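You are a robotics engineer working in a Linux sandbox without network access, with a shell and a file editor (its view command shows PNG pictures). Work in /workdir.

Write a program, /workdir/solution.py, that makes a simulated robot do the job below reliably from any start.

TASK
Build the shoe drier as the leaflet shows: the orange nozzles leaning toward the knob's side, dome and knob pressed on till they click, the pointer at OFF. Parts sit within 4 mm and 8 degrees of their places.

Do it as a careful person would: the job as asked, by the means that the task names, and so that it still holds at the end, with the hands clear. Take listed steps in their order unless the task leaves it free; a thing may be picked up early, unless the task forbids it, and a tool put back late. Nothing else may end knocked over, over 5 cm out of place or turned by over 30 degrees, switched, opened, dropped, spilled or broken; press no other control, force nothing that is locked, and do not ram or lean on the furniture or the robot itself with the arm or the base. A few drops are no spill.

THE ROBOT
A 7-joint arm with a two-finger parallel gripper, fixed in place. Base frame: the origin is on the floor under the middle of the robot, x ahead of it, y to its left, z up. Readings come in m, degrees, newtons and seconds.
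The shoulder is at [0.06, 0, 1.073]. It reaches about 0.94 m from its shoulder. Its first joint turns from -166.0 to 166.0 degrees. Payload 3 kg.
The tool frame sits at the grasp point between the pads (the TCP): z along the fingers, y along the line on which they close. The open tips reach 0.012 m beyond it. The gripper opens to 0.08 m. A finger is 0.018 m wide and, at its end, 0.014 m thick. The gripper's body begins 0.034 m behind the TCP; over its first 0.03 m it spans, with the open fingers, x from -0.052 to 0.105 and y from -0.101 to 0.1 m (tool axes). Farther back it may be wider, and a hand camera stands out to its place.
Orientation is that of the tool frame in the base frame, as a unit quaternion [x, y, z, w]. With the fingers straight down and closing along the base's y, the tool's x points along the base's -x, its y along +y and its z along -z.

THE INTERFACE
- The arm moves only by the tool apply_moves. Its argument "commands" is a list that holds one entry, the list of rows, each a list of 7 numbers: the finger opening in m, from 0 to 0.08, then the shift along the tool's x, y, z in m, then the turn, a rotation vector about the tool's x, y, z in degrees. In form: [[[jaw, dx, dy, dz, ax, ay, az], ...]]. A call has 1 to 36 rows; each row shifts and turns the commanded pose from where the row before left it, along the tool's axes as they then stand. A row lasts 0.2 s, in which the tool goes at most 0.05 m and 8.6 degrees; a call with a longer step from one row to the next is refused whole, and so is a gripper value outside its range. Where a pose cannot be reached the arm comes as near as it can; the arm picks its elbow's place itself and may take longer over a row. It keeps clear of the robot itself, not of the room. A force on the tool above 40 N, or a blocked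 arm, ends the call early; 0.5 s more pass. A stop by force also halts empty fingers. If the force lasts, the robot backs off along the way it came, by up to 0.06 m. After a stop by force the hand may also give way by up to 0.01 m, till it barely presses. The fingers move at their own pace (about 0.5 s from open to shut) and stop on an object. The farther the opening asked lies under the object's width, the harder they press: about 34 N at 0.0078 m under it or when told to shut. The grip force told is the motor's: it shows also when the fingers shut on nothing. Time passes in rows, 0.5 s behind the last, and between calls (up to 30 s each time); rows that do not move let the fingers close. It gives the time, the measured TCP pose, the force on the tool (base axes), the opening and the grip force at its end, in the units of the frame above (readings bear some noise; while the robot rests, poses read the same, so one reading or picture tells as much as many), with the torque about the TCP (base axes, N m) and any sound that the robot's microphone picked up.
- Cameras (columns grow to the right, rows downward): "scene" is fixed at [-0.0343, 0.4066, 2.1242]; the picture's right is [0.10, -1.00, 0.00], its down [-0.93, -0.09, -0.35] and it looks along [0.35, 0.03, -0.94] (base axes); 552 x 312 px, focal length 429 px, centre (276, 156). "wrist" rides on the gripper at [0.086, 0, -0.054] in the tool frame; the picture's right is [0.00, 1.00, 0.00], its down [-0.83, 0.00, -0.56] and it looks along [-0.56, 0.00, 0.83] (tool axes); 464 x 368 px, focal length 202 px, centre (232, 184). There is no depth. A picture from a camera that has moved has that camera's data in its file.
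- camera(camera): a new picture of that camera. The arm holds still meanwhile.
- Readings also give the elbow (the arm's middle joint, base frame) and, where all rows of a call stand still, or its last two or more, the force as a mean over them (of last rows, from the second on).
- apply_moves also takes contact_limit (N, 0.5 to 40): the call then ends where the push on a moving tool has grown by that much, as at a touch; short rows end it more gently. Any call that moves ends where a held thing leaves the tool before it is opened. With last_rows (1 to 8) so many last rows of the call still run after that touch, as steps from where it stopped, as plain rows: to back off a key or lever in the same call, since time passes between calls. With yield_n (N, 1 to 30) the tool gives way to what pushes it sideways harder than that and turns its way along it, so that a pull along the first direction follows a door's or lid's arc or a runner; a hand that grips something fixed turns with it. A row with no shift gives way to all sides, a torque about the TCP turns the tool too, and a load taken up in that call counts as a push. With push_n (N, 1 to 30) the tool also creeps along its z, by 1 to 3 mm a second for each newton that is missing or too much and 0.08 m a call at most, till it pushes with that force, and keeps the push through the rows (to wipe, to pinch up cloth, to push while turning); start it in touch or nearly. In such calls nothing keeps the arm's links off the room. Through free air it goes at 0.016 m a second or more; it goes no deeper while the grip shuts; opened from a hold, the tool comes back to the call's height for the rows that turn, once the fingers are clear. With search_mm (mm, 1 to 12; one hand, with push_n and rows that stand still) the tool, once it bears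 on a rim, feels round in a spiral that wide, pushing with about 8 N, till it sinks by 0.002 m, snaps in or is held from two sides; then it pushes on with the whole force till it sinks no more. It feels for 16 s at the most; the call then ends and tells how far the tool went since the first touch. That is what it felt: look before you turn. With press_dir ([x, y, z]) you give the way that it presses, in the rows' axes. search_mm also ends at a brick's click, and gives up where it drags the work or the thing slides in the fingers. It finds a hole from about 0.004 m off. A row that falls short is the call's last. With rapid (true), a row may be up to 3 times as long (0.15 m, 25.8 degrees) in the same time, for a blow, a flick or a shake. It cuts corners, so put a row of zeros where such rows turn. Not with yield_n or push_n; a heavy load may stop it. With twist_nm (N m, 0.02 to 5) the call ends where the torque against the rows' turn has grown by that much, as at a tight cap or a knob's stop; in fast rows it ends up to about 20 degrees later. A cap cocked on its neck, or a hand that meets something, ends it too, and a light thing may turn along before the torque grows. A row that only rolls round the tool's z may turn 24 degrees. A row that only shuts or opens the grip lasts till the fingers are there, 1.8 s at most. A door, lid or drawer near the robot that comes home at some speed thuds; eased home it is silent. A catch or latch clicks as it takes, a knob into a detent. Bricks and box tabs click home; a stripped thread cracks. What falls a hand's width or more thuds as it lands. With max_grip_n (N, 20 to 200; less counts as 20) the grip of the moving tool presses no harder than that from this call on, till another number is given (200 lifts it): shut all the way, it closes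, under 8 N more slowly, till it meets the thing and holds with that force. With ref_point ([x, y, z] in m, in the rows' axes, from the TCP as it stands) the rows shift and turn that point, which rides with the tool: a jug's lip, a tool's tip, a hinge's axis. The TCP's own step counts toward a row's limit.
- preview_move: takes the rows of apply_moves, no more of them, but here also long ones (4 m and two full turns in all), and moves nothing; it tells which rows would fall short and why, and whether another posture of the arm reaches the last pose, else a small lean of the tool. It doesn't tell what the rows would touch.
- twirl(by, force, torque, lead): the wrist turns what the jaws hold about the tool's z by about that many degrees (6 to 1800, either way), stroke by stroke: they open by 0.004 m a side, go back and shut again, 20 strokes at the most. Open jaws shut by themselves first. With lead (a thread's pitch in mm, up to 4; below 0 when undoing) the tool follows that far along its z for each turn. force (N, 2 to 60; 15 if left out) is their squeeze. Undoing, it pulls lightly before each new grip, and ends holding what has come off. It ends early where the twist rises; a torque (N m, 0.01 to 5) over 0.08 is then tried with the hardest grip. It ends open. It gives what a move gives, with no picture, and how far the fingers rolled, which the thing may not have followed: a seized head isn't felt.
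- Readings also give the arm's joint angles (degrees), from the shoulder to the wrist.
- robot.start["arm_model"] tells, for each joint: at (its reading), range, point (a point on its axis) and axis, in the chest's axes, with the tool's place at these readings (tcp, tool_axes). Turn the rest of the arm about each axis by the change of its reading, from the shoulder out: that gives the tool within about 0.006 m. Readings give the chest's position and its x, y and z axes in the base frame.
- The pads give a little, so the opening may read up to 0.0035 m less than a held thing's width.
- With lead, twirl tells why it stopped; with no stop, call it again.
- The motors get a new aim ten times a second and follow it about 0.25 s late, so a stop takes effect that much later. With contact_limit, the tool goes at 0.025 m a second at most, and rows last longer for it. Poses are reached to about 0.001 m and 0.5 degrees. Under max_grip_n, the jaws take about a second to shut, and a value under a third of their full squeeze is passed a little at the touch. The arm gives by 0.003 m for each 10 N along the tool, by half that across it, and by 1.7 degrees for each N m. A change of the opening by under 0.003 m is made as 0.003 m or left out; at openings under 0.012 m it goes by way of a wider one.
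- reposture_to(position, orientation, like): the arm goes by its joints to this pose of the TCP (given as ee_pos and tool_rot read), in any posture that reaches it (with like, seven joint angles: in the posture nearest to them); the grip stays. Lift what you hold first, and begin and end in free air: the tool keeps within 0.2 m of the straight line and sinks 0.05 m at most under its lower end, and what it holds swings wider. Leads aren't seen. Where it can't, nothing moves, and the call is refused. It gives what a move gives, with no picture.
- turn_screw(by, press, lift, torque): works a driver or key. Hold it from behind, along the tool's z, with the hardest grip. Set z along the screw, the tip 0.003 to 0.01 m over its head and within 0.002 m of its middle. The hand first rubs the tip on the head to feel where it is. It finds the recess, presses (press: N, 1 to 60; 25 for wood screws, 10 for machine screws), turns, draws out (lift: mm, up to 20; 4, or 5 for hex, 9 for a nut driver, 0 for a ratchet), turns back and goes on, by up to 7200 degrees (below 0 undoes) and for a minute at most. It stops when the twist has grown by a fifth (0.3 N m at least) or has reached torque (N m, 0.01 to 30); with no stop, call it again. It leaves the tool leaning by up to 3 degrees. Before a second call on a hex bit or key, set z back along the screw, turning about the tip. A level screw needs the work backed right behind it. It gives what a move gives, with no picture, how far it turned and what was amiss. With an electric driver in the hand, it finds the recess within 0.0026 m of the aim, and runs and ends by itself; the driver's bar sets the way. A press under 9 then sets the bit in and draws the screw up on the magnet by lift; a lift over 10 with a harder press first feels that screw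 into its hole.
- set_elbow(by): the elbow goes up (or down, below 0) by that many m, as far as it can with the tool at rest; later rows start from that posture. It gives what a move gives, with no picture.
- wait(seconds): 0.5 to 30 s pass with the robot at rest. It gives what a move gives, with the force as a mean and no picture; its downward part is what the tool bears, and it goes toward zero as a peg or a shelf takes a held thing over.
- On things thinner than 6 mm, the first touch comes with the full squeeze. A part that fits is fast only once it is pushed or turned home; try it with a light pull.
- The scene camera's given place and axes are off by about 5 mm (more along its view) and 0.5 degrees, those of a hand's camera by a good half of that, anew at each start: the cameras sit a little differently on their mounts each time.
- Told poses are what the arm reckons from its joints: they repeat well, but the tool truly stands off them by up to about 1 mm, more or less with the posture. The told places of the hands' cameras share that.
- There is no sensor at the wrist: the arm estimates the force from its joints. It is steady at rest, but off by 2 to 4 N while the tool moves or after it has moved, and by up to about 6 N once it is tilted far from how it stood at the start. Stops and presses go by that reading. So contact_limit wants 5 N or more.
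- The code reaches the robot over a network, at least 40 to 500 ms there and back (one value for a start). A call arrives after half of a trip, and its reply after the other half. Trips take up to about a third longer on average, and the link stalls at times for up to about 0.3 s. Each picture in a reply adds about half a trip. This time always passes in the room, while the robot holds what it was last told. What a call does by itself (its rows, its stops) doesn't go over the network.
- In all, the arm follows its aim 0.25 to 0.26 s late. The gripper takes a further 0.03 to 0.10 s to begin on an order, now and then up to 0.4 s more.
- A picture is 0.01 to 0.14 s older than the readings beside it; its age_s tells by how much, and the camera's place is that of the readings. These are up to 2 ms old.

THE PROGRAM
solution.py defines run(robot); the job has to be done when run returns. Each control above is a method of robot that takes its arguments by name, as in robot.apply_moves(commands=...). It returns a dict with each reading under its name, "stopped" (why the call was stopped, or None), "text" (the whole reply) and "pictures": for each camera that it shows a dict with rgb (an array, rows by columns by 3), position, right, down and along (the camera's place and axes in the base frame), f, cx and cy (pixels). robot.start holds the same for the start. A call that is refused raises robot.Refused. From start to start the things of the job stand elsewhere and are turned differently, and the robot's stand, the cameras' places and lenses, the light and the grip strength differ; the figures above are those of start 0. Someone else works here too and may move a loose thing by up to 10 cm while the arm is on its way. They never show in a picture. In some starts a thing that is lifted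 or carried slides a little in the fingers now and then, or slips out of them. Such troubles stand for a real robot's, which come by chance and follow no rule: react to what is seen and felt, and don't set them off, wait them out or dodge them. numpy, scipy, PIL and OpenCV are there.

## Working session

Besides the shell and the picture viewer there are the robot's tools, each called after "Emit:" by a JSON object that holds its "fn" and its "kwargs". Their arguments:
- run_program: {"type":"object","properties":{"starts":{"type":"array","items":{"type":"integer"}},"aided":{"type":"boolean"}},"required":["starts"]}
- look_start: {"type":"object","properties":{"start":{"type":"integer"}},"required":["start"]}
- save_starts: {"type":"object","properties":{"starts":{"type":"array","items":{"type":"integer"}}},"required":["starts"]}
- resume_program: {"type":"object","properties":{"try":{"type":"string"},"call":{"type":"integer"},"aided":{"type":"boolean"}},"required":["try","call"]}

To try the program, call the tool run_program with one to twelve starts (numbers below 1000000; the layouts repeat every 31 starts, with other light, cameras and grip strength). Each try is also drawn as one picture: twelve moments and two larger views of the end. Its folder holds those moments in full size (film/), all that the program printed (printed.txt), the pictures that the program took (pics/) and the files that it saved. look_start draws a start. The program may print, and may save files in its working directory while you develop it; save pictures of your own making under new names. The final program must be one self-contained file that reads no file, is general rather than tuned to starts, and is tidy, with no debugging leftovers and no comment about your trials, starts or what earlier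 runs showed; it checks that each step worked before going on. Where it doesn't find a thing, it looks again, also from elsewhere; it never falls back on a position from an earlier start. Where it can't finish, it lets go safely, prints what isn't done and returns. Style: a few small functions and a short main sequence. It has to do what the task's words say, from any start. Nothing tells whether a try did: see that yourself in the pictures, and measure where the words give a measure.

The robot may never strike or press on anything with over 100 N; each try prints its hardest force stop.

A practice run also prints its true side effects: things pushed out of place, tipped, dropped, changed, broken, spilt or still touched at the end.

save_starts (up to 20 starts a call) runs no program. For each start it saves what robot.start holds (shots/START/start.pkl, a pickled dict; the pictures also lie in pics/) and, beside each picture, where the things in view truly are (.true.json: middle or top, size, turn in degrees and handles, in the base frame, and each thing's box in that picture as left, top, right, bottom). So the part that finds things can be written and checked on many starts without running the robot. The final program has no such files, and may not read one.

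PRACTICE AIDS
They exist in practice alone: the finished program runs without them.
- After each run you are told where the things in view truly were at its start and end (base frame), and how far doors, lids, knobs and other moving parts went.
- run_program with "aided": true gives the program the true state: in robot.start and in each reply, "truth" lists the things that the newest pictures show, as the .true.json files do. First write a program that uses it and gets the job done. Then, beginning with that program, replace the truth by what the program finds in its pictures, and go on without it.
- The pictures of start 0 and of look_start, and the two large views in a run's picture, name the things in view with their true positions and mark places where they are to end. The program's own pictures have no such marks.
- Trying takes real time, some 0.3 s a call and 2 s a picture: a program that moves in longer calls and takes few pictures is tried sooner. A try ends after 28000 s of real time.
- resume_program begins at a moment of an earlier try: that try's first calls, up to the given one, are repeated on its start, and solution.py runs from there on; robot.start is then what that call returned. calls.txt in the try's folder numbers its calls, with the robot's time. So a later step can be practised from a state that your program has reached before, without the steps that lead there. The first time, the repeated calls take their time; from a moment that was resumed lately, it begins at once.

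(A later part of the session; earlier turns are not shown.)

```bash
cd /workdir && python lg.py 040 18 | cut -c1-190
```

```text
== 040_start124 aside: short duct
  [53] !! mount the plug slipped out of the fingers
  [62] TRUTH cedar plug [0.686, 0.337, 0.755] 37.0 tilt 180 d0.107
  [94] TRUTH shoe nozzle [0.636, 0.235, 0.771] -19.0 tilt 0 d0.078
  [111] TRUTH cedar plug [0.555, 0.566, 0.865] 2.0 tilt 180 d0.252 held
  [118] TRUTH cedar plug [0.555, 0.568, 0.827] 2.0 tilt 179 d0.038 held
  [129] TRUTH cedar plug [0.556, 0.568, 0.811] 2.0 tilt 180 d0.016 held
  [195] !! inspect the knob is not where it was
  [318] collar #189 rep t373.5 [424.7, 580.8, 895.7] F[-0.2, -1.2, 1.0] w0.0  thud the held thing left the tool; the commanded pose is now the measured one [56.7, 35.3, 1.5, 94.2, -1.5, 50.8
  [319] !! mount the collar slipped out of the fingers
  [328] TRUTH drip collar [0.412, 0.578, 0.751] 142.0 tilt 0 d0.105
  [379] collar #229 app t465.9 [265.9, 761.3, 892.8] F[0.1, 1.1, -0.4] w0.0  thud stopped in row 4: the held thing left the tool; the commanded pose is now the measured one
  [380] !! mount the collar slipped out of the fingers
  [486] collar grip d[0.4, 0.7, -3.0] r[-1.4, 1.4, 0.4] a0.60 MULTI
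  [840] glove nozzle > wriggle
  [871] glove nozzle #499 rep t914.3 [658.9, 211.6, 1065.2] F[-1.5, 2.1, 0.8] w0.0  thud the held thing left the tool; the commanded pose is now the measured one [19.6, 15.4, -0.4, 98.9, 0.5
  [872] !! mount the glove nozzle slipped out of the fingers
  [881] TRUTH glove nozzle [0.663, 0.208, 0.775] 72.0 tilt 0 d0.109
  [1004] end 1059.7 real 1513 cpu 197 None
  low: 95:settle plug 0.41, 194:settle knob 0.20, 234:fit short duct 0.30, 235:fit short duct 0.30, 236:fit short duct 0.29, 237:fit short duct 0.30, 238:fit short duct 0.40, 246:fit short d
== 040_start125 aside: short duct
  [677] end 747.4 real 1097 cpu 63 None
== 040_start126 aside: long duct,collar,collar,short duct
  [38] TRUTH cedar plug [0.353, 0.39, 0.755] 56.0 tilt 0 d0.076
  [40] !! inspect the plug is not where it was
  [203] knob = sits False d[-0.2, 0.0, -0.0] r[0.2, -0.0, -6.9]
  [215] knob = sits False d[-0.2, 0.0, -0.1] r[0.4, 0.0, -7.7]
  [326] !! set_down the collar slipped out of the fingers
  [336] TRUTH drip collar [0.29, 0.818, 0.751] 94.0 tilt 0 d0.034
  [752] glove nozzle grip d[-0.4, -0.5, -5.0] r[-0.5, 0.1, 0.4] a0.71 MULTI
  [861] end 882.2 real 1300 cpu 126 None
  low: 39:settle plug 0.01
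== 040_start127 aside: collar,long duct,short duct
  [332] short duct #193 app t327.0 [686.0, 581.9, 829.3] F[0.0, -2.1, -0.7] w0.024   stopped in row 2: the force on the tool passed its limit at 40 N (the readings are from after the stop); 
  [579] REFUSED reposture_to it found no way there; nothing moved [60. 53.  0. 49.  4. 91. 19.] [30.8, 54.7, 3.0, 52.4, -2.5, 59.2, -181.6]
  [740] end 690.3 real 1093 cpu 66 1, the hardest at 40 N
== 040_start128 aside: long duct
  [575] glove nozzle > wriggle
  [577] glove nozzle = insert False clicked False d[0.8, 1.2, 15.5] r[0.2, -0.6, -0.5]
  [590] glove nozzle > wriggle
  [694] end 689.1 real 1146 cpu 58 None
== 040_start129 aside: shoe nozzle,short duct
  [299] REFUSED reposture_to it found no way there; nothing moved [123.   2.   0. 126. -44.  71. -55.] [90.1, 30.4, 2.2, 86.4, -37.8, 55.0, -95.0]
  [479] shoe nozzle > wriggle
  [707] end 689.7 real 1128 cpu 61 None
== 040_start130 aside: short duct
  [232] collar grip d[-0.2, -0.7, -3.5] r[0.5, 0.9, -0.2] a0.62 MULTI
  [345] REFUSED reposture_to it found no way there; nothing moved [ 60.  50.   0.  57.   1.  70. -10.] [80.9, 57.3, 3.6, 44.7, -25.5, 71.8, -104.2]
  [575] glove nozzle > wriggle
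  [577] glove nozzle = insert False clicked False d[1.1, 0.2, 21.8] r[-0.2, -0.3, -0.2]
  [586] glove nozzle > wriggle
  [588] glove nozzle > search
  [687] end 688.9 real 1211 cpu 62 None
== 040_start131 aside: short duct
  [303] long duct > wriggle
  [348] long duct > wriggle
  [462] short duct #238 app t430.7 [619.6, 261.8, 1055.7] F[1.6, 0.2, -0.2] w0.0  thud stopped in row 7: the held thing left the tool; the commanded pose is now the measured one
  [463] !! mount the short duct slipped out of the fingers
  [472] TRUTH short air duct [0.66, 0.302, 0.749] -23.0 tilt 90 d0.070
  [520] short duct = approach True strain 27.7 lean 40 w 0.0249 FALLEN
  [536] TRUTH short air duct [0.143, 0.716, 0.835] -163.0 tilt 179 d0.583 held
  [544] TRUTH short air duct [0.142, 0.717, 0.79] -164.0 tilt 180 d0.045 held
  [572] TRUTH short air duct [0.345, 0.454, 0.9] 141.0 tilt 180 d0.337 held
  [579] TRUTH short air duct [0.345, 0.454, 0.875] 142.0 tilt 179 d0.025 held
  [589] TRUTH short air duct [0.345, 0.454, 0.845] 143.0 tilt 180 d0.030 held
  [772] end 756.2 real 1217 cpu 125 None
  low: 45:fit collar 0.26, 46:fit collar 0.29, 47:fit collar 0.28, 48:fit collar 0.29, 49:fit collar 0.18, 50:fit collar 0.20, 51:fit collar 0.20, 52:fit collar 0.21
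== 040_start147 aside: long duct,short duct
  [724] end 651.4 real 1100 cpu 97 None
  low: 34:fit short duct 0.33, 35:fit short duct 0.35, 36:fit short duct 0.35, 37:fit short duct 0.35, 42:fit short duct 0.35, 43:fit short duct 0.35, 44:fit short duct 0.35, 45:fit short du
== 040_start149 aside: long duct
  [97] plug grip d[1.4, -0.4, -11.8] r[0.1, -0.9, -0.1] a0.76 MULTI
  [115] !! next_move no dome was found that can be taken
  [258] collar #138 rep t304.5 [295.0, 613.1, 895.6] F[5.4, -0.9, 2.3] w0.0  thud the held thing left the tool; the commanded pose is now the measured one [69.2, 30.5, -0.1, 102.5, -0.3, 47.
  [259] !! mount the collar slipped out of the fingers
  [269] TRUTH drip collar [0.287, 0.618, 0.751] -128.0 tilt 0 d0.170
  [322] collar grip d[-0.9, -0.7, -4.5] r[-0.2, -0.2, 0.2] a0.64 MULTI
  [805] end 878.5 real 1334 cpu 151 None
  low: 31:fit long duct 0.20, 32:fit long duct 0.21, 33:fit long duct 0.21, 34:fit long duct 0.22, 35:fit long duct 0.18, 36:fit long duct 0.19, 37:fit long duct 0.18, 38:fit long duct 0.19,
== 040_start151 aside: short duct,short duct,shoe nozzle,shoe nozzle,shoe nozzle,glove nozzle,glove nozzle
  [61] plug grip d[-0.9, 0.4, -5.1] r[1.0, 1.0, -0.0] a0.78 MULTI
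  [233] collar grip d[-1.4, -0.5, -2.9] r[0.3, -0.4, 0.0] a0.59 MULTI
  [429] shoe nozzle #235 app t438.0 [692.5, 232.3, 997.0] F[0.8, -1.8, -1.7] w0.0  thud stopped in row 6: the held thing left the tool; the commanded pose is now the measured one
  [430] !! mount the shoe nozzle slipped out of the fingers
  [439] TRUTH shoe nozzle [0.744, 0.304, 0.757] 131.0 tilt 90 d0.098
  [440] TRUTH short air duct [0.874, 0.234, 0.749] 81.0 tilt 90 d0.096
  [480] short duct = approach True strain 19.4 lean 30 w 0.0242 FALLEN
  [497] TRUTH short air duct [0.772, 0.145, 0.834] 12.0 tilt 179 d0.119 held
  [514] shoe nozzle = approach True strain 16.7 lean -25 w 0.0412 FALLEN
  [539] !! inspect the shoe nozzle is not where it was
  [601] shoe nozzle #348 rep t684.2 [506.3, 546.2, 1070.6] F[2.3, -1.8, 0.2] w0.0  thud, thud the held thing left the tool; the commanded pose is now the measured one [49.9, 29.2, 1.1, 77.5,
  [602] !! mount the shoe nozzle slipped out of the fingers
  [666] long duct grip d[-2.6, -1.1, -0.9] r[-1.0, 0.7, 0.5] a0.67 MULTI
  [679] long duct grip d[1.4, -3.6, -0.1] r[-0.8, -0.5, -0.1] a0.71 MULTI
  [742] shoe nozzle = approach True strain 29.2 lean -30 w 0.0328 FALLEN
  [767] !! inspect the shoe nozzle is not where it was
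  [817] shoe nozzle = approach True strain 6.6 lean 30 w 0.0348 FALLEN
  [948] TRUTH shoe nozzle [0.618, 0.355, 0.964] -46.0 tilt 0 d0.119
  low: 538:settle shoe nozzle 0.22, 766:settle shoe nozzle 0.23
== 040_start153 aside: long duct
  [267] REFUSED reposture_to it found no way there; nothing moved [ 69.  57.   0.  63.  32.  42. -65.] [63.4, 71.3, 2.9, 44.5, 4.5, 16.7, -189.7]
  [270] REFUSED reposture_to it found no way there; nothing moved [74. 43.  0. 82. 53. 67. 63.] [74.3, 57.1, -8.2, 63.1, 40.3, 44.0, -68.0]
  [677] end 616.5 real 929 cpu 60 None
```

```bash
cd /workdir && sed -n 165,235p runs/040_start126/log.txt | cut -c1-200; echo ......; sed -n 315,345p runs/040_start127/log.txt | cut -c1-260; echo .....; sed -n 1,12p runs/040_start149/log.txt | cut -c1-200; grep -n "= survey" runs/040_start149/log.txt | cut -c1-900
```

```text
   #109 rep t205.5 [490.6, 251.6, 940.1] F[1.0, 1.2, -1.4] w0.0449    [26.5, 2.8, 3.8, 136.6, -0.3, 40.5, -65.0]  
   #110 app t208.9 [490.9, 252.1, 802.1] F[0.5, 0.7, -0.4] w0.0449      
 > inspect knob
   #111 shot 29
     settle knob a0.74 d[0.1, -0.8, -0.0] r[0.0, 0.0, -2.1]
  = approach True strain 0.7 lean -0 w 0.0288
> take knob
   #112 app t210.1 [490.5, 251.1, 792.0] F[0.8, 0.1, 1.8] w0.0449      
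   #113 app t212.4 [491.2, 251.0, 756.6] F[0.0, 0.3, -1.1] w0.0449 {'contact_limit': 8}     
 > inspect knob
   #114 shot 30
     settle knob a0.67 d[-0.1, -0.4, 0.1] r[0.0, 0.0, 1.0]
   #115 app t213.6 [491.0, 251.0, 757.7] F[1.0, -0.1, -1.0] w0.0449      
   #116 app t214.9 [491.0, 251.0, 757.6] F[1.1, 0.0, -1.0] w0.0292      
   #117 app t216.7 [491.0, 250.5, 802.0] F[-0.1, -0.5, -0.9] w0.0292      
> mount knob
   #118 app t218.2 [490.9, 250.9, 870.4] F[0.4, -0.7, -2.1] w0.0292      
   #119 rep t219.9 [562.3, 409.3, 876.0] F[0.0, 0.0, -0.9] w0.0289    [37.9, 31.2, 1.4, 104.6, -1.0, 44.6, -28.3]  
   #120 rep t221.7 [561.6, 561.0, 869.2] F[0.1, -1.0, -0.5] w0.0289    [47.8, 50.2, 0.5, 72.2, -0.4, 57.5, 5.9]  
   #121 app t222.7 [561.9, 560.4, 870.0] F[0.8, -0.7, -0.7] w0.0289      
   #122 shot 31
     fit base d[-0.0, -0.3, 0.2] r[0.1, 0.2, 0.0] a0.89
 > line_up knob
     fit base d[0.0, 0.0, 0.2] r[0.1, 0.2, 0.0] a0.89
     grip d[-0.7, -0.2, 0.3] r[-0.1, 1.0, -3.5] a0.69 
   #123 app t225.2 [561.9, 561.0, 829.9] F[0.0, 0.0, -0.6] w0.0289 {'contact_limit': 7}     
   #124 shot 32
     fit base d[-0.0, 0.2, 0.1] r[0.1, 0.0, -0.1] a0.82
     grip d[0.2, 0.4, -0.0] r[0.5, -0.2, -1.6] a0.68 
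   #125 app t226.4 [562.8, 559.7, 830.7] F[-0.7, 0.3, -1.1] w0.0289 {'contact_limit': 7}     
 > insert knob
   #126 app t228.5 [561.8, 560.1, 816.0] F[0.3, 1.3, 0.6] w0.0289 {'contact_limit': 7}  CL   
   #127 app t231.9 [562.4, 561.0, 813.8] F[-0.8, -0.6, 3.7] w0.0286 {'contact_limit': 28} snap CL   
  = insert True clicked True d[0.6, 0.9, -0.6] r[0.7, -0.3, 0.5]
   #128 app t233.8 [562.4, 560.9, 813.8] F[0.2, 0.3, -0.6] w0.0445      
 > sits knob
   #129 shot 33
     fit base d[0.1, -0.5, -0.0] r[-0.1, 0.1, 0.1] a0.81
     fit knob d[-0.3, -0.1, 0.2] r[0.3, -0.1, -6.9] a0.70
  = sits False d[-0.2, 0.0, -0.0] r[0.2, -0.0, -6.9]
   #130 app t235.1 [560.8, 559.7, 812.8] F[-1.0, 1.6, -0.5] w0.0445 {'contact_limit': 7}     
   #131 app t236.3 [561.1, 559.7, 813.6] F[-1.2, 1.5, -0.7] w0.0292      
 > insert knob
   #132 app t237.7 [562.2, 560.3, 813.2] F[-0.5, 0.2, -0.4] w0.0287 {'contact_limit': 7}  CL   
   #133 app t240.5 [562.9, 561.0, 812.0] F[-6.0, -5.4, 23.1] w0.0287 {'contact_limit': 28}     
  = insert True clicked True d[1.7, 1.1, -1.7] r[0.5, -0.5, -0.4]
   #134 app t242.8 [562.9, 561.0, 812.0] F[0.3, 1.6, 0.9] w0.0445      
 > sits knob
   #135 shot 34
     fit base d[0.1, 0.3, -0.1] r[-0.1, 0.1, -0.0] a0.80
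     fit knob d[-0.3, -0.1, 0.1] r[0.5, -0.1, -7.7] a0.70
  = sits False d[-0.2, 0.0, -0.1] r[0.4, 0.0, -7.7]
   #136 app t244.2 [562.1, 560.6, 807.3] F[0.8, -0.2, 1.8] w0.0445 {'contact_limit': 7}  CL   
   #137 app t245.4 [562.4, 560.3, 807.4] F[2.1, -1.3, 1.2] w0.0296      
 > insert knob
   #138 app t246.7 [563.2, 561.4, 807.3] F[-0.3, 0.7, -0.9] w0.0291 {'contact_limit': 7}  CL   
   #139 app t249.6 [563.2, 561.5, 807.2] F[-0.4, -0.9, 2.2] w0.0291 {'contact_limit': 28}  CL   
  = insert True clicked True d[0.7, 1.0, -0.4] r[0.1, -0.2, -2.1]
   #140 app t250.8 [563.5, 561.5, 807.2] F[1.6, 0.2, 1.0] w0.0451      
 > sits knob
   #141 shot 35
     fit base d[0.3, -0.3, 0.0] r[0.1, 0.2, 0.1] a0.46
     fit knob d[-0.5, 0.1, 0.3] r[0.3, -0.3, -5.8] a0.67
  = sits True d[0.0, 0.0, 0.0] r[0.0, 0.0, -0.0]
   #142 app t252.9 [563.2, 561.2, 851.3] F[-0.4, -1.4, -0.9] w0.0451      
> next_move 
> approach collar
   #143 app t254.8 [563.3, 562.4, 940.6] F[-0.3, 0.9, -0.4] w0.049      
   #144 rep t259.0 [87.6, 703.7, 939.7] F[0.1, 0.5, -0.8] w0.049    [84.9, 35.1, 3.5, 87.6, -2.5, 57.6, -144.6]  
   #145 app t262.3 [88.1, 704.3, 808.3] F[0.0, 0.7, -1.0] w0.049      
 > inspect collar
......
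     settle long duct a0.78 d[0.3, 0.1, -0.2] r[-0.0, -0.0, 0.2]
> next_move 
> approach short duct
   #184 app t314.1 [295.3, 390.7, 940.3] F[-1.0, -0.6, 0.7] w0.039      
   #185 rep t316.6 [500.9, 530.4, 931.1] F[-0.2, -2.3, -0.3] w0.039    [49.4, 37.2, 2.6, 83.9, -6.9, 66.2, -74.0]  
   #186 rep t319.2 [686.4, 581.3, 940.5] F[-0.8, -1.1, -0.5] w0.039    [42.4, 60.1, 3.6, 49.8, -14.9, 51.7, -148.3]  
   #187 app t321.4 [686.3, 581.4, 870.2] F[-0.5, -1.0, -0.4] w0.039      
 > inspect short duct
   #188 shot 42
     settle short duct a0.74 d[-0.5, 0.1, 0.0] r[-0.0, -0.0, 0.7]
  = approach True strain 4.5 lean 21 w 0.0240
> take short duct
   #189 app t322.6 [686.3, 581.6, 861.0] F[-0.4, -2.1, -0.2] w0.039      
   #190 app t324.8 [686.0, 581.4, 825.9] F[-0.2, -2.2, -0.7] w0.039 {'contact_limit': 8}     
 > inspect short duct
   #191 shot 43
     settle short duct a0.68 d[-0.0, -0.3, -0.0] r[-0.0, -0.0, 0.6]
   #192 app t326.0 [685.8, 581.2, 825.1] F[-0.2, -2.0, -0.7] w0.039      
   #193 app t327.0 [686.0, 581.9, 829.3] F[0.0, -2.1, -0.7] w0.024   stopped in row 2: the force on the tool passed its limit at 40 N (the readings are from after the stop); the commanded pose is now the measured one   
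   #194 app t328.8 [686.5, 581.9, 874.6] F[-0.8, -1.8, -1.4] w0.024      
> set_down short duct
   #195 app t330.6 [686.2, 581.5, 954.7] F[0.4, -2.2, -1.2] w0.024      
   #196 rep t333.2 [420.9, 635.9, 950.1] F[0.2, -1.5, -0.1] w0.024    [59.9, 40.3, 2.2, 77.1, -7.2, 63.7, -74.3]  
   #197 rep t335.7 [168.7, 550.6, 954.2] F[0.4, -0.6, -0.1] w0.024    [78.4, 21.9, 0.5, 103.7, -0.2, 75.8, 0.7]  
   #198 app t338.1 [168.7, 550.1, 873.9] F[0.2, -1.1, 0.0] w0.024      
   #199 shot 44
     grip d[2.4, -3.5, -3.3] r[-1.2, -0.9, -0.0] a0.68 
   #200 app t339.9 [168.8, 552.2, 852.3] F[-0.7, -0.9, 0.5] w0.024      
   #201 app t342.6 [167.9, 552.6, 829.3] F[-1.2, -0.3, 0.5] w0.024 {'contact_limit': 7}  CL   
   #202 app t344.0 [168.0, 552.6, 829.2] F[-1.1, -0.3, 0.8] w0.04      
   #203 app t345.8 [168.0, 552.3, 874.2] F[0.6, -1.4, 0.6] w0.04      
.....
> survey 
   #1 scene
   #2 app t2.2 [355.8, 431.5, 1159.9] F[-0.1, 0.6, -0.3] w0.0799      
   #3 rep t4.2 [517.1, 263.8, 1160.2] F[-0.6, 0.3, 1.3] w0.0799    [41.5, -3.0, -11.3, 107.8, -0.3, 80.2, 28.0]  
   #4 rep t6.4 [588.9, 40.5, 1160.2] F[-0.6, 0.4, 1.5] w0.0799    [27.1, 0.7, -22.9, 102.7, 0.3, 86.4, -0.3]  
   #5 app t7.8 [588.0, 42.4, 1159.3] F[-0.3, 0.1, 1.4] w0.0799      
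   #6 shot 0
   #7 rep t10.9 [469.0, 335.8, 1160.0] F[0.0, -0.2, 0.9] w0.0799    [42.7, 0.6, -3.2, 102.8, -0.1, 86.7, 0.1]  
   #8 app t12.9 [469.6, 337.9, 1160.0] F[-0.2, -0.1, 0.6] w0.0799      
   #9 shot 1
   #10 rep t16.4 [202.7, 510.2, 1160.2] F[-0.4, 0.2, 0.7] w0.0799    [58.4, 0.7, 16.0, 102.7, 0.0, 86.6, 0.0]  
   #11 app t18.4 [201.4, 510.7, 1160.2] F[-0.4, 0.5, 0.8] w0.0799      
72:  = survey base [469.0, 464.9, 740.0] y123.3 t0.0; leaflet [762.9, 626.1, 741.6] y-47.1 t0.0; shoe nozzle [649.4, 159.2, 740.2] y46.6 t0.0; shoe nozzle [638.5, 259.5, 740.3] y-125.6 t0.0; glove nozzle [513.5, 206.8, 740.5] y11.4 t0.0; glove nozzle [415.0, 206.5, 740.4] y109.7 t0.0; plug [235.1, 613.1, 740.0] y0.9 t0.0; long duct [443.8, 807.9, 740.3] y42.9 t0.0; collar [280.9, 790.7, 740.3] y152.1 t0.0; collar [135.5, 693.1, 740.1] y11.9 t0.0; short duct [697.7, 383.1, 740.2] y147.5 t0.0; short duct [755.8, 230.3, 740.0] y123.8 t0.0; knob [342.5, 308.8, 739.9] y-75.2 t0.0 | cam [2.4, -1.4, 1.1] [ 0.28  0.12 -0.01] bare 198
150:  = survey base [469.1, 464.9, 740.0] y123.2 t0.0; leaflet [762.3, 626.3, 742.4] y-47.3 t0.1; shoe nozzle [649.3, 159.2, 740.3] y46.8 t0.0; shoe nozzle [638.8, 259.0, 740.3] y-125.7 t0.0; glove nozzle [513.7, 206.3, 740.4] y11.3 t0.0; glove nozzle [415.1, 206.3, 740.2] y108.7 t0.0; long duct [153.8, 541.4, 740.1] y80.3 t0.0; long duct [443.8, 807.7, 740.2] y43.0 t0.0; collar [135.3, 692.8, 740.2] y18.2 t0.0; collar [280.9, 790.4, 740.3] y151.7 t0.0; short duct [697.5, 382.7, 740.2] y148.7 t0.0; short duct [755.3, 229.8, 740.2] y127.6 t0.0; dome [213.8, 485.7, 740.0] y6.1 t0.0; knob [342.5, 308.8, 740.1] y-74.1 t0.0 | cam [2.4, -1.4, 1.1] [ 0.28  0.12 -0.01] bare 448
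297:  = survey base [469.0, 464.9, 740.0] y123.1 t0.0; leaflet [762.3, 626.2, 742.1] y-47.3 t0.1; shoe nozzle [649.1, 159.1, 740.1] y47.2 t0.0; shoe nozzle [638.6, 259.2, 740.2] y-126.1 t0.0; glove nozzle [513.6, 206.1, 740.4] y8.8 t0.0; glove nozzle [414.8, 206.6, 740.3] y110.4 t0.0; long duct [443.7, 807.7, 740.2] y42.5 t0.0; long duct [153.6, 541.4, 740.1] y78.7 t0.0; collar [287.2, 617.2, 740.4] y53.0 t0.0; collar [280.6, 790.3, 740.2] y152.5 t0.0; short duct [697.7, 382.6, 740.3] y147.4 t0.0; short duct [755.4, 230.1, 740.1] y136.5 t0.0 | cam [2.4, -1.4, 1.1] [ 0.28  0.12 -0.01] bare 374
800:  = survey base [469.1, 464.6, 740.0] y123.2 t0.0; leaflet [762.4, 626.2, 741.8] y-47.4 t0.1 | cam [2.4, -1.4, 1.1] [ 0.28  0.12 -0.01] bare 519
```

```bash
cd /workdir && export OMP_NUM_THREADS=1 OPENBLAS_NUM_THREADS=1 && cat src/b_vision.py && cat ov.py
```

```text
# ---------------------------------------------------------------- pictures
# A colour is told by its log brightness, redness and blueness against the table's:
# their means, their spreads, and how redness follows brightness and blueness both.

COLOURS = {
    "wood": ((0.1, 0.0, 0.0), (0.45, 0.028, 0.035), (-0.04, 0.03, -0.6)),
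    "green": ((0.4, -0.32, 0.1), (0.3, 0.022, 0.022), (0.0, 0.06, 0.2)),
    "white": ((0.5, -0.16, 0.14), (0.35, 0.025, 0.025), (-0.05, 0.09, -0.7)),
    "grey": ((-0.3, -0.22, 0.2), (0.45, 0.028, 0.028), (0.0, 0.02, -0.2)),
    "cedar": ((0.05, 0.22, -0.11), (0.35, 0.047, 0.036), (-0.11, 0.16, -0.85)),
    "orange": ((0.0, 0.42, -0.49), (0.35, 0.05, 0.08), (-0.16, 0.28, -2.0)),
    "yellow": ((0.3, 0.0, -0.85), (0.35, 0.035, 0.16), (-0.14, 0.34, -2.2)),
}
WOOD, GREEN, WHITE, GREY, CEDAR, ORANGE, YELLOW = np.eye(len(COLOURS), dtype=np.float32)
COLOUR_OF = {"base": GREEN, "plug": CEDAR, "dome": WHITE + GREY, "knob": GREY, "collar": GREY,
             "long duct": WHITE + GREY, "short duct": WHITE + GREY, "shoe nozzle": ORANGE + 0.3 * CEDAR,
             "glove nozzle": YELLOW, "leaflet": 1 - WOOD}
FINGER = [(0.009, -0.001, 0.014, 0.010), (0.009, -0.001, 0.016, -0.009), (0.011, 0.009, 0.027, -0.022),
          (0.011, 0.008, 0.027, -0.045)]


def log_colour(rgb):
    log = np.log(rgb + 8.0)
    return np.stack([log[..., 1], log[..., 0] - log[..., 1], log[..., 2] - log[..., 1]], axis=-1)


def sample(image, pixels):
    """The image between its pixels; zero outside it."""
    flat = np.float32(pixels).reshape(-1, 2)
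    grid = np.resize(flat, (len(flat) // 1024 + 1, 1024, 2))
    values = cv2.remap(image, grid, None, cv2.INTER_LINEAR).reshape(-1, *image.shape[2:])
    return values[:len(flat)].reshape(*np.shape(pixels)[:-1], *image.shape[2:])


class Camera:
    """What is learnt about a camera: how it truly sits on its mount, and the table's colour in it."""

    def __init__(self):
        self.offset = np.eye(4)
        self.table_colour = None


class View:
    """A picture with its camera's pose and, for the wrist camera, the tool's pose and opening."""

    def __init__(self, picture, camera, tool=None, opening=None):
        self.rgb, self.camera, self.tool, self.opening = np.float32(picture["rgb"]), camera, tool, opening
        self.mount = frame(picture["position"])
        self.mount[:3, :3] = np.transpose([picture["right"], picture["down"], picture["along"]])
        self.focal, self.centre = picture["f"], np.array([picture["cx"], picture["cy"]]) - 0.5

    @property
    def pose(self):
        return self.mount @ self.camera.offset

    def project(self, points):
        local = carry(inverse(self.pose), points)
        depth = local[..., 2]
        return self.focal * local[..., :2] / np.maximum(depth, 1e-3)[..., None] + self.centre, depth

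    def refresh(self):
        """Forgets what was worked out with an earlier offset of the camera."""
        for name in ("usable", "shares"):
            vars(self).pop(name, None)

    def usable(self):
        """The pixels that the hand does not cover."""
        mask = np.pad(np.ones(np.subtract(self.rgb.shape[:2], 6), np.float32), 3)
        if self.tool is not None:
            for side, stretch in itertools.product((-1, 1), zip(FINGER, FINGER[1:])):
                corners = [(sign * x, side * (self.opening / 2 + y), z)
                           for x, *ys, z in stretch for y in ys for sign in (-1, 1)]
                pixels = np.int32(np.round(self.project(carry(self.tool, np.array(corners)))[0]))
                cv2.fillConvexPoly(mask, cv2.convexHull(pixels), 0)
            mask[int(self.project(carry(self.tool, np.array([0.021, 0, -0.034])))[0][1]) - 6:] = 0
        return cv2.erode(mask, np.ones((5, 5)))

    def shares(self):
        """For each pixel, the chance of each of the colours."""
        seen = log_colour(cv2.GaussianBlur(self.rgb, (0, 0), 0.6)) - self.camera.table_colour
        odds = []
        for mean, spread, slope in COLOURS.values():
            light, red, blue = np.moveaxis(seen - mean, -1, 0)
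            red = red - slope[0] * light
            blue = blue - slope[1] * light - slope[2] * red
            distance = (light / spread[0]) ** 2 + (red / spread[1]) ** 2 + (blue / spread[2]) ** 2
            odds.append((1 + distance / 6) ** -4.5 / np.prod(spread))
        return np.float32(np.stack(odds, axis=-1) * (self.usable / (sum(odds) + 1))[..., None])


def table_colour(views, points):
    """The commonest of the redder colours at these points of the table."""
    seen = []
    for view in views:
        pixels = view.project(points)[0]
        seen.append(log_colour(sample(view.rgb, pixels)[sample(view.usable, pixels) > 0.9]))
    seen = np.vstack(seen)
    colour = np.median(seen[seen[:, 1] >= np.percentile(seen[:, 1], 65)], axis=0)
    for _ in range(5):
        colour = np.median(seen[np.linalg.norm((seen - colour) * (0.2, 1, 1), axis=1) < 0.1], axis=0)
    return colour


# ---------------------------------------------------------------- fitting shapes to edges
# A slack tells how far a thing may be from its expected pose: three shifts and three turns.

ON_TABLE = (0.02, 0.02, 0.0003, 0.05, 0.05, 30)
LYING = (0.02, 0.02, 0.0003, 1.5, 1.5, 30)
IN_HAND = (0.0015, 0.0015, 0.0007, 1.5, 1.5, 3)
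UNDER_HAND = (0.003, 0.003, 0.0007, 0.2, 0.2, 1)
IN_SOCKET = (0.0003, 0.0003, 0.0005, 1, 1, 2)
ON_SEAT = (0.0007, 0.0007, 0.003, 1, 1, 5)
ON_MOUNT = (0.004, 0.004, 0.004, 0.8, 0.8, 0.8)
ANYHOW = (0.02, 0.02, 0.02, 30, 30, 30)
FIXED = (1e-9,) * 6
NEAREST = 0.02  # what lies nearer to the camera is not seen
CLOSE_UP = (4, 3, 2, 1.5, 1, 0.7)  # how many pixels away edges are sought, round by round


def hidden(view, pixels, depth, things):
    """Which of these projected points lie behind one of the things."""
    behind = np.zeros(len(pixels), bool)
    for thing in things:
        corners, depths = view.project(thing.corners)
        near = np.flatnonzero(((pixels >= corners.min(axis=0)) & (pixels <= corners.max(axis=0))).all(axis=1))
        if len(near):
            a, b, c = corners[thing.shape.faces.T]
            area = cross2(c - a, b - a) * (depths[thing.shape.faces].min(axis=1) > NEAREST)
            faces, area = thing.shape.faces[area > 1e-3], area[area > 1e-3]
            triangles = corners[faces]
            low, high = triangles.min(axis=1), triangles.max(axis=1)
            u, v = pixels[near].T[..., None]
            point, face = np.nonzero((u >= low[:, 0]) & (u <= high[:, 0]) & (v >= low[:, 1]) & (v <= high[:, 1]))
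            arms = triangles[face] - pixels[near[point], None]
            weights = cross2(np.roll(arms, 1, axis=1), np.roll(arms, -1, axis=1)) / area[face, None]
            nearer = dot(weights, 1 / depths[faces[face]]) * (depth[near[point]] - 0.0015) > 1
            behind[near[point[nearer & (weights >= 0).all(axis=1)]]] = True
    return behind


def contours(thing, view):
    """The starts and the ends of the thing's contours and creases, as far as they lie before the camera."""
    shape, vertices = thing.shape, thing.corners
    depth = view.project(vertices)[1]
    front = dot(shape.normals, carry(inverse(thing.pose), view.pose[:3, 3]) - shape.vertices[shape.faces[:, 0]]) > 0
    a, b, left, right = shape.edges.T
    ends = shape.edges[front[left] & (~front[right] | shape.creases) & (np.maximum(depth[a], depth[b]) > NEAREST), :2].T
    cut = np.maximum(NEAREST - depth[ends], 0) / (np.ptp(depth[ends], axis=0) + 1e-9)
    return vertices[ends] + cut[..., None] * (vertices[ends[::-1]] - vertices[ends])


def outline(thing, view, others):
    """Points on the thing's visible contours and creases, with their outward normals in the picture."""
    ends = contours(thing, view)
    pixels, depth = view.project(ends)
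    lengths = np.linalg.norm(pixels[1] - pixels[0], axis=1)
    along = np.arange(1, lengths.sum(), 2.0)
    edge = np.searchsorted(np.cumsum(lengths), along)
    part = 1 - (np.cumsum(lengths)[edge] - along) / lengths[edge]
    weights = np.array([1 - part, part]) / depth[:, edge]
    points = np.sum(ends[:, edge] * (weights / weights.sum(axis=0))[..., None], axis=0)
    normals = unit(pixels[1] - pixels[0])[edge, ::-1] * (-1, 1)
    pixels, depth = view.project(points)
    keep = np.flatnonzero(sample(view.usable, pixels) > 0.9)
    keep = keep[~hidden(view, pixels[keep] + 0.4 * normals[keep], depth[keep], {thing, *others})]
    return points[keep], normals[keep]


def nearest_edges(view, pixels, normals, width):
    """How far along each normal the picture has an edge, and how clear that edge is (0 to 1)."""
    steps = np.arange(-3 * width - 1.5, 3 * width + 1.6, 0.25)
    line = pixels[:, None] + steps[:, None] * normals[:, None]
    sideways = normals[:, None, ::-1] * (1, -1)
    profile = np.mean([sample(view.rgb, line + k * sideways) for k in (-1, 0, 1)], axis=0)
    profile = ndimage.gaussian_filter1d(profile ** 1.5 / (3 * profile.mean(axis=1, keepdims=True) + 12), 1.5, axis=1)
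    slope, steps = np.linalg.norm(profile[:, 4:] - profile[:, :-4], axis=-1), steps[3:-3]
    before, here, after = slope[:, :-2], slope[:, 1:-1], slope[:, 2:]
    merit = ((here >= after) & (here > before)) * np.sqrt(here) * np.exp(-0.5 * (steps / width) ** 2)
    best = np.arange(len(pixels)), merit.argmax(axis=1)
    bend = np.minimum(before[best] - 2 * here[best] + after[best], -1e-6)
    offsets = steps[best[1]] + np.clip(0.125 * (before[best] - after[best]) / bend, -0.2, 0.2)
    return offsets, here[best] ** 2 / (here[best] ** 2 + 0.5) * (merit[best] > 0)


def motion_rows(points, pulls, axes):
    """How far each point goes along its pull for a small shift and turn in these axes."""
    return np.c_[pulls @ axes[:3, :3], np.radians(np.cross(points - axes[:3, 3], pulls) @ axes[:3, :3])]


def fit(thing, views, others, slack, widths=CLOSE_UP, axes=None, camera_slack=FIXED):
    """Moves the thing (in these axes) and the camera on its mount until the edges in the views are met."""
    camera = views[0].camera
    axes = frame(thing.pose[:3, 3]) if axes is None else axes
    stiffness = np.diag(np.r_[slack, camera_slack] ** -2.0)
    moved = np.zeros(12)
    for width in widths:
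        matrix, pull = stiffness.copy(), -stiffness @ moved
        for view in views:
            points, normals = outline(thing, view, others)
            pixels, depth = view.project(points)
            offsets, weights = nearest_edges(view, pixels, normals, width)
            weights = weights / (1 + (offsets / (0.7 * width)) ** 2) ** 2
            pulls = np.c_[normals * view.focal, -dot(normals, pixels - view.centre)] / depth[:, None]
            pulls = pulls @ view.pose[:3, :3].T
            rows = np.c_[motion_rows(points, pulls, axes), -motion_rows(points, pulls, view.pose)]
            matrix += rows.T @ (rows * weights[:, None])
            pull += rows.T @ (weights * offsets)
        step = np.linalg.solve(matrix, pull)
        moved += step
        thing.pose = axes @ frame(step[:3], step[3:6]) @ inverse(axes) @ thing.pose
        camera.offset = camera.offset @ frame(step[6:9], step[9:])


def agreement(thing, views, others):
    """How well the views show the thing's edges and colour at its pose (0 to 1)."""
    edges, colours = [], []
    for view in views:
        points, normals = outline(thing, view, others)
        pixels = view.project(points)[0]
        offsets, weights = nearest_edges(view, pixels, normals, 1)
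        edges.append(np.sqrt(weights) * np.exp(-0.5 * (offsets / 0.7) ** 2))
        colours.append(sample(view.shares, pixels - 2.5 * normals) @ COLOUR_OF[thing.kind])
    edges, colours = np.concatenate(edges), np.concatenate(colours)
    return edges.sum() / (len(edges) + 15) * min(1.0, 0.1 + 3 * colours.sum() / (len(edges) + 1))


def best_fit(kind, poses, views, others, slack, widths=CLOSE_UP, axes=None):
    """The agreement and the pose of the best of the fits that start from these poses."""
    trials = [Thing(kind, pose) for pose in poses]
    for thing in trials:
        fit(thing, views, others, slack, widths, axes)
    return max(((agreement(thing, views, others), thing.pose) for thing in trials), key=lambda trial: trial[0])


def refuted(thing, views, others):
    """Whether the views ought to show the thing at its pose, but do not."""
    shown = sum(len(outline(thing, view, others)[0]) for view in views)
    return shown > 60 and best_fit(thing.kind, [thing.pose], views, others, ON_SEAT, (2, 1))[0] < 0.38
"""ov.py RUN idxs scale cols [crop] : overlays of the things as known at the NEXT shot (after fitting), raw if idx is negative"""
from dev import *
m=build('abcdef')
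def load(run): return pickle.load(open(f'/workdir/runs/{run}/shots.pkl','rb'))
def view(c):
    c=dict(c); c['rgb']=cv2.imdecode(c['rgb'],1); cam=m.Camera(); cam.offset=c['offset']; cam.table_colour=c['colour']
    return m.View(c,cam,c['tool'],c['w'])
def things(c): return [m.Thing(k,p,m.SEATS[s] if s is not None else None) for k,p,s,h in c['things']]
def held(c,T): return next((t for t,x in zip(T,c['things']) if x[3]),None)
def draw(v,T,scale,label='',crop=None):
    im=cv2.resize(v.rgb.astype(np.uint8),None,fx=scale,fy=scale,interpolation=cv2.INTER_CUBIC)
    for t in T:
        try: P,_=m.outline(t,v,T)
        except Exception: continue
        for u in ((v.project(P)[0]+.5)*scale).astype(int): im[max(u[1]-1,0):u[1]+(scale>2),max(u[0]-1,0):u[0]+(scale>2)]=(0,255,255)
    im=np.ascontiguousarray(im[::-1,::-1])
    if crop: im=np.ascontiguousarray(im[int(crop[1]*scale):int(crop[3]*scale),int(crop[0]*scale):int(crop[2]*scale)])
    cv2.putText(im,label,(5,18),0,0.55,(255,0,0),2); return im
if __name__=='__main__':
    S=load(sys.argv[1]); crop=eval(sys.argv[5]) if len(sys.argv)>5 else None
    tile([draw(view(S[abs(i)]),things(S[i]) if i>=0 else [],float(sys.argv[3]),f"{abs(i)} {S[abs(i)]['name']}",crop) for i in map(int,sys.argv[2].split(','))],int(sys.argv[4]))
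```

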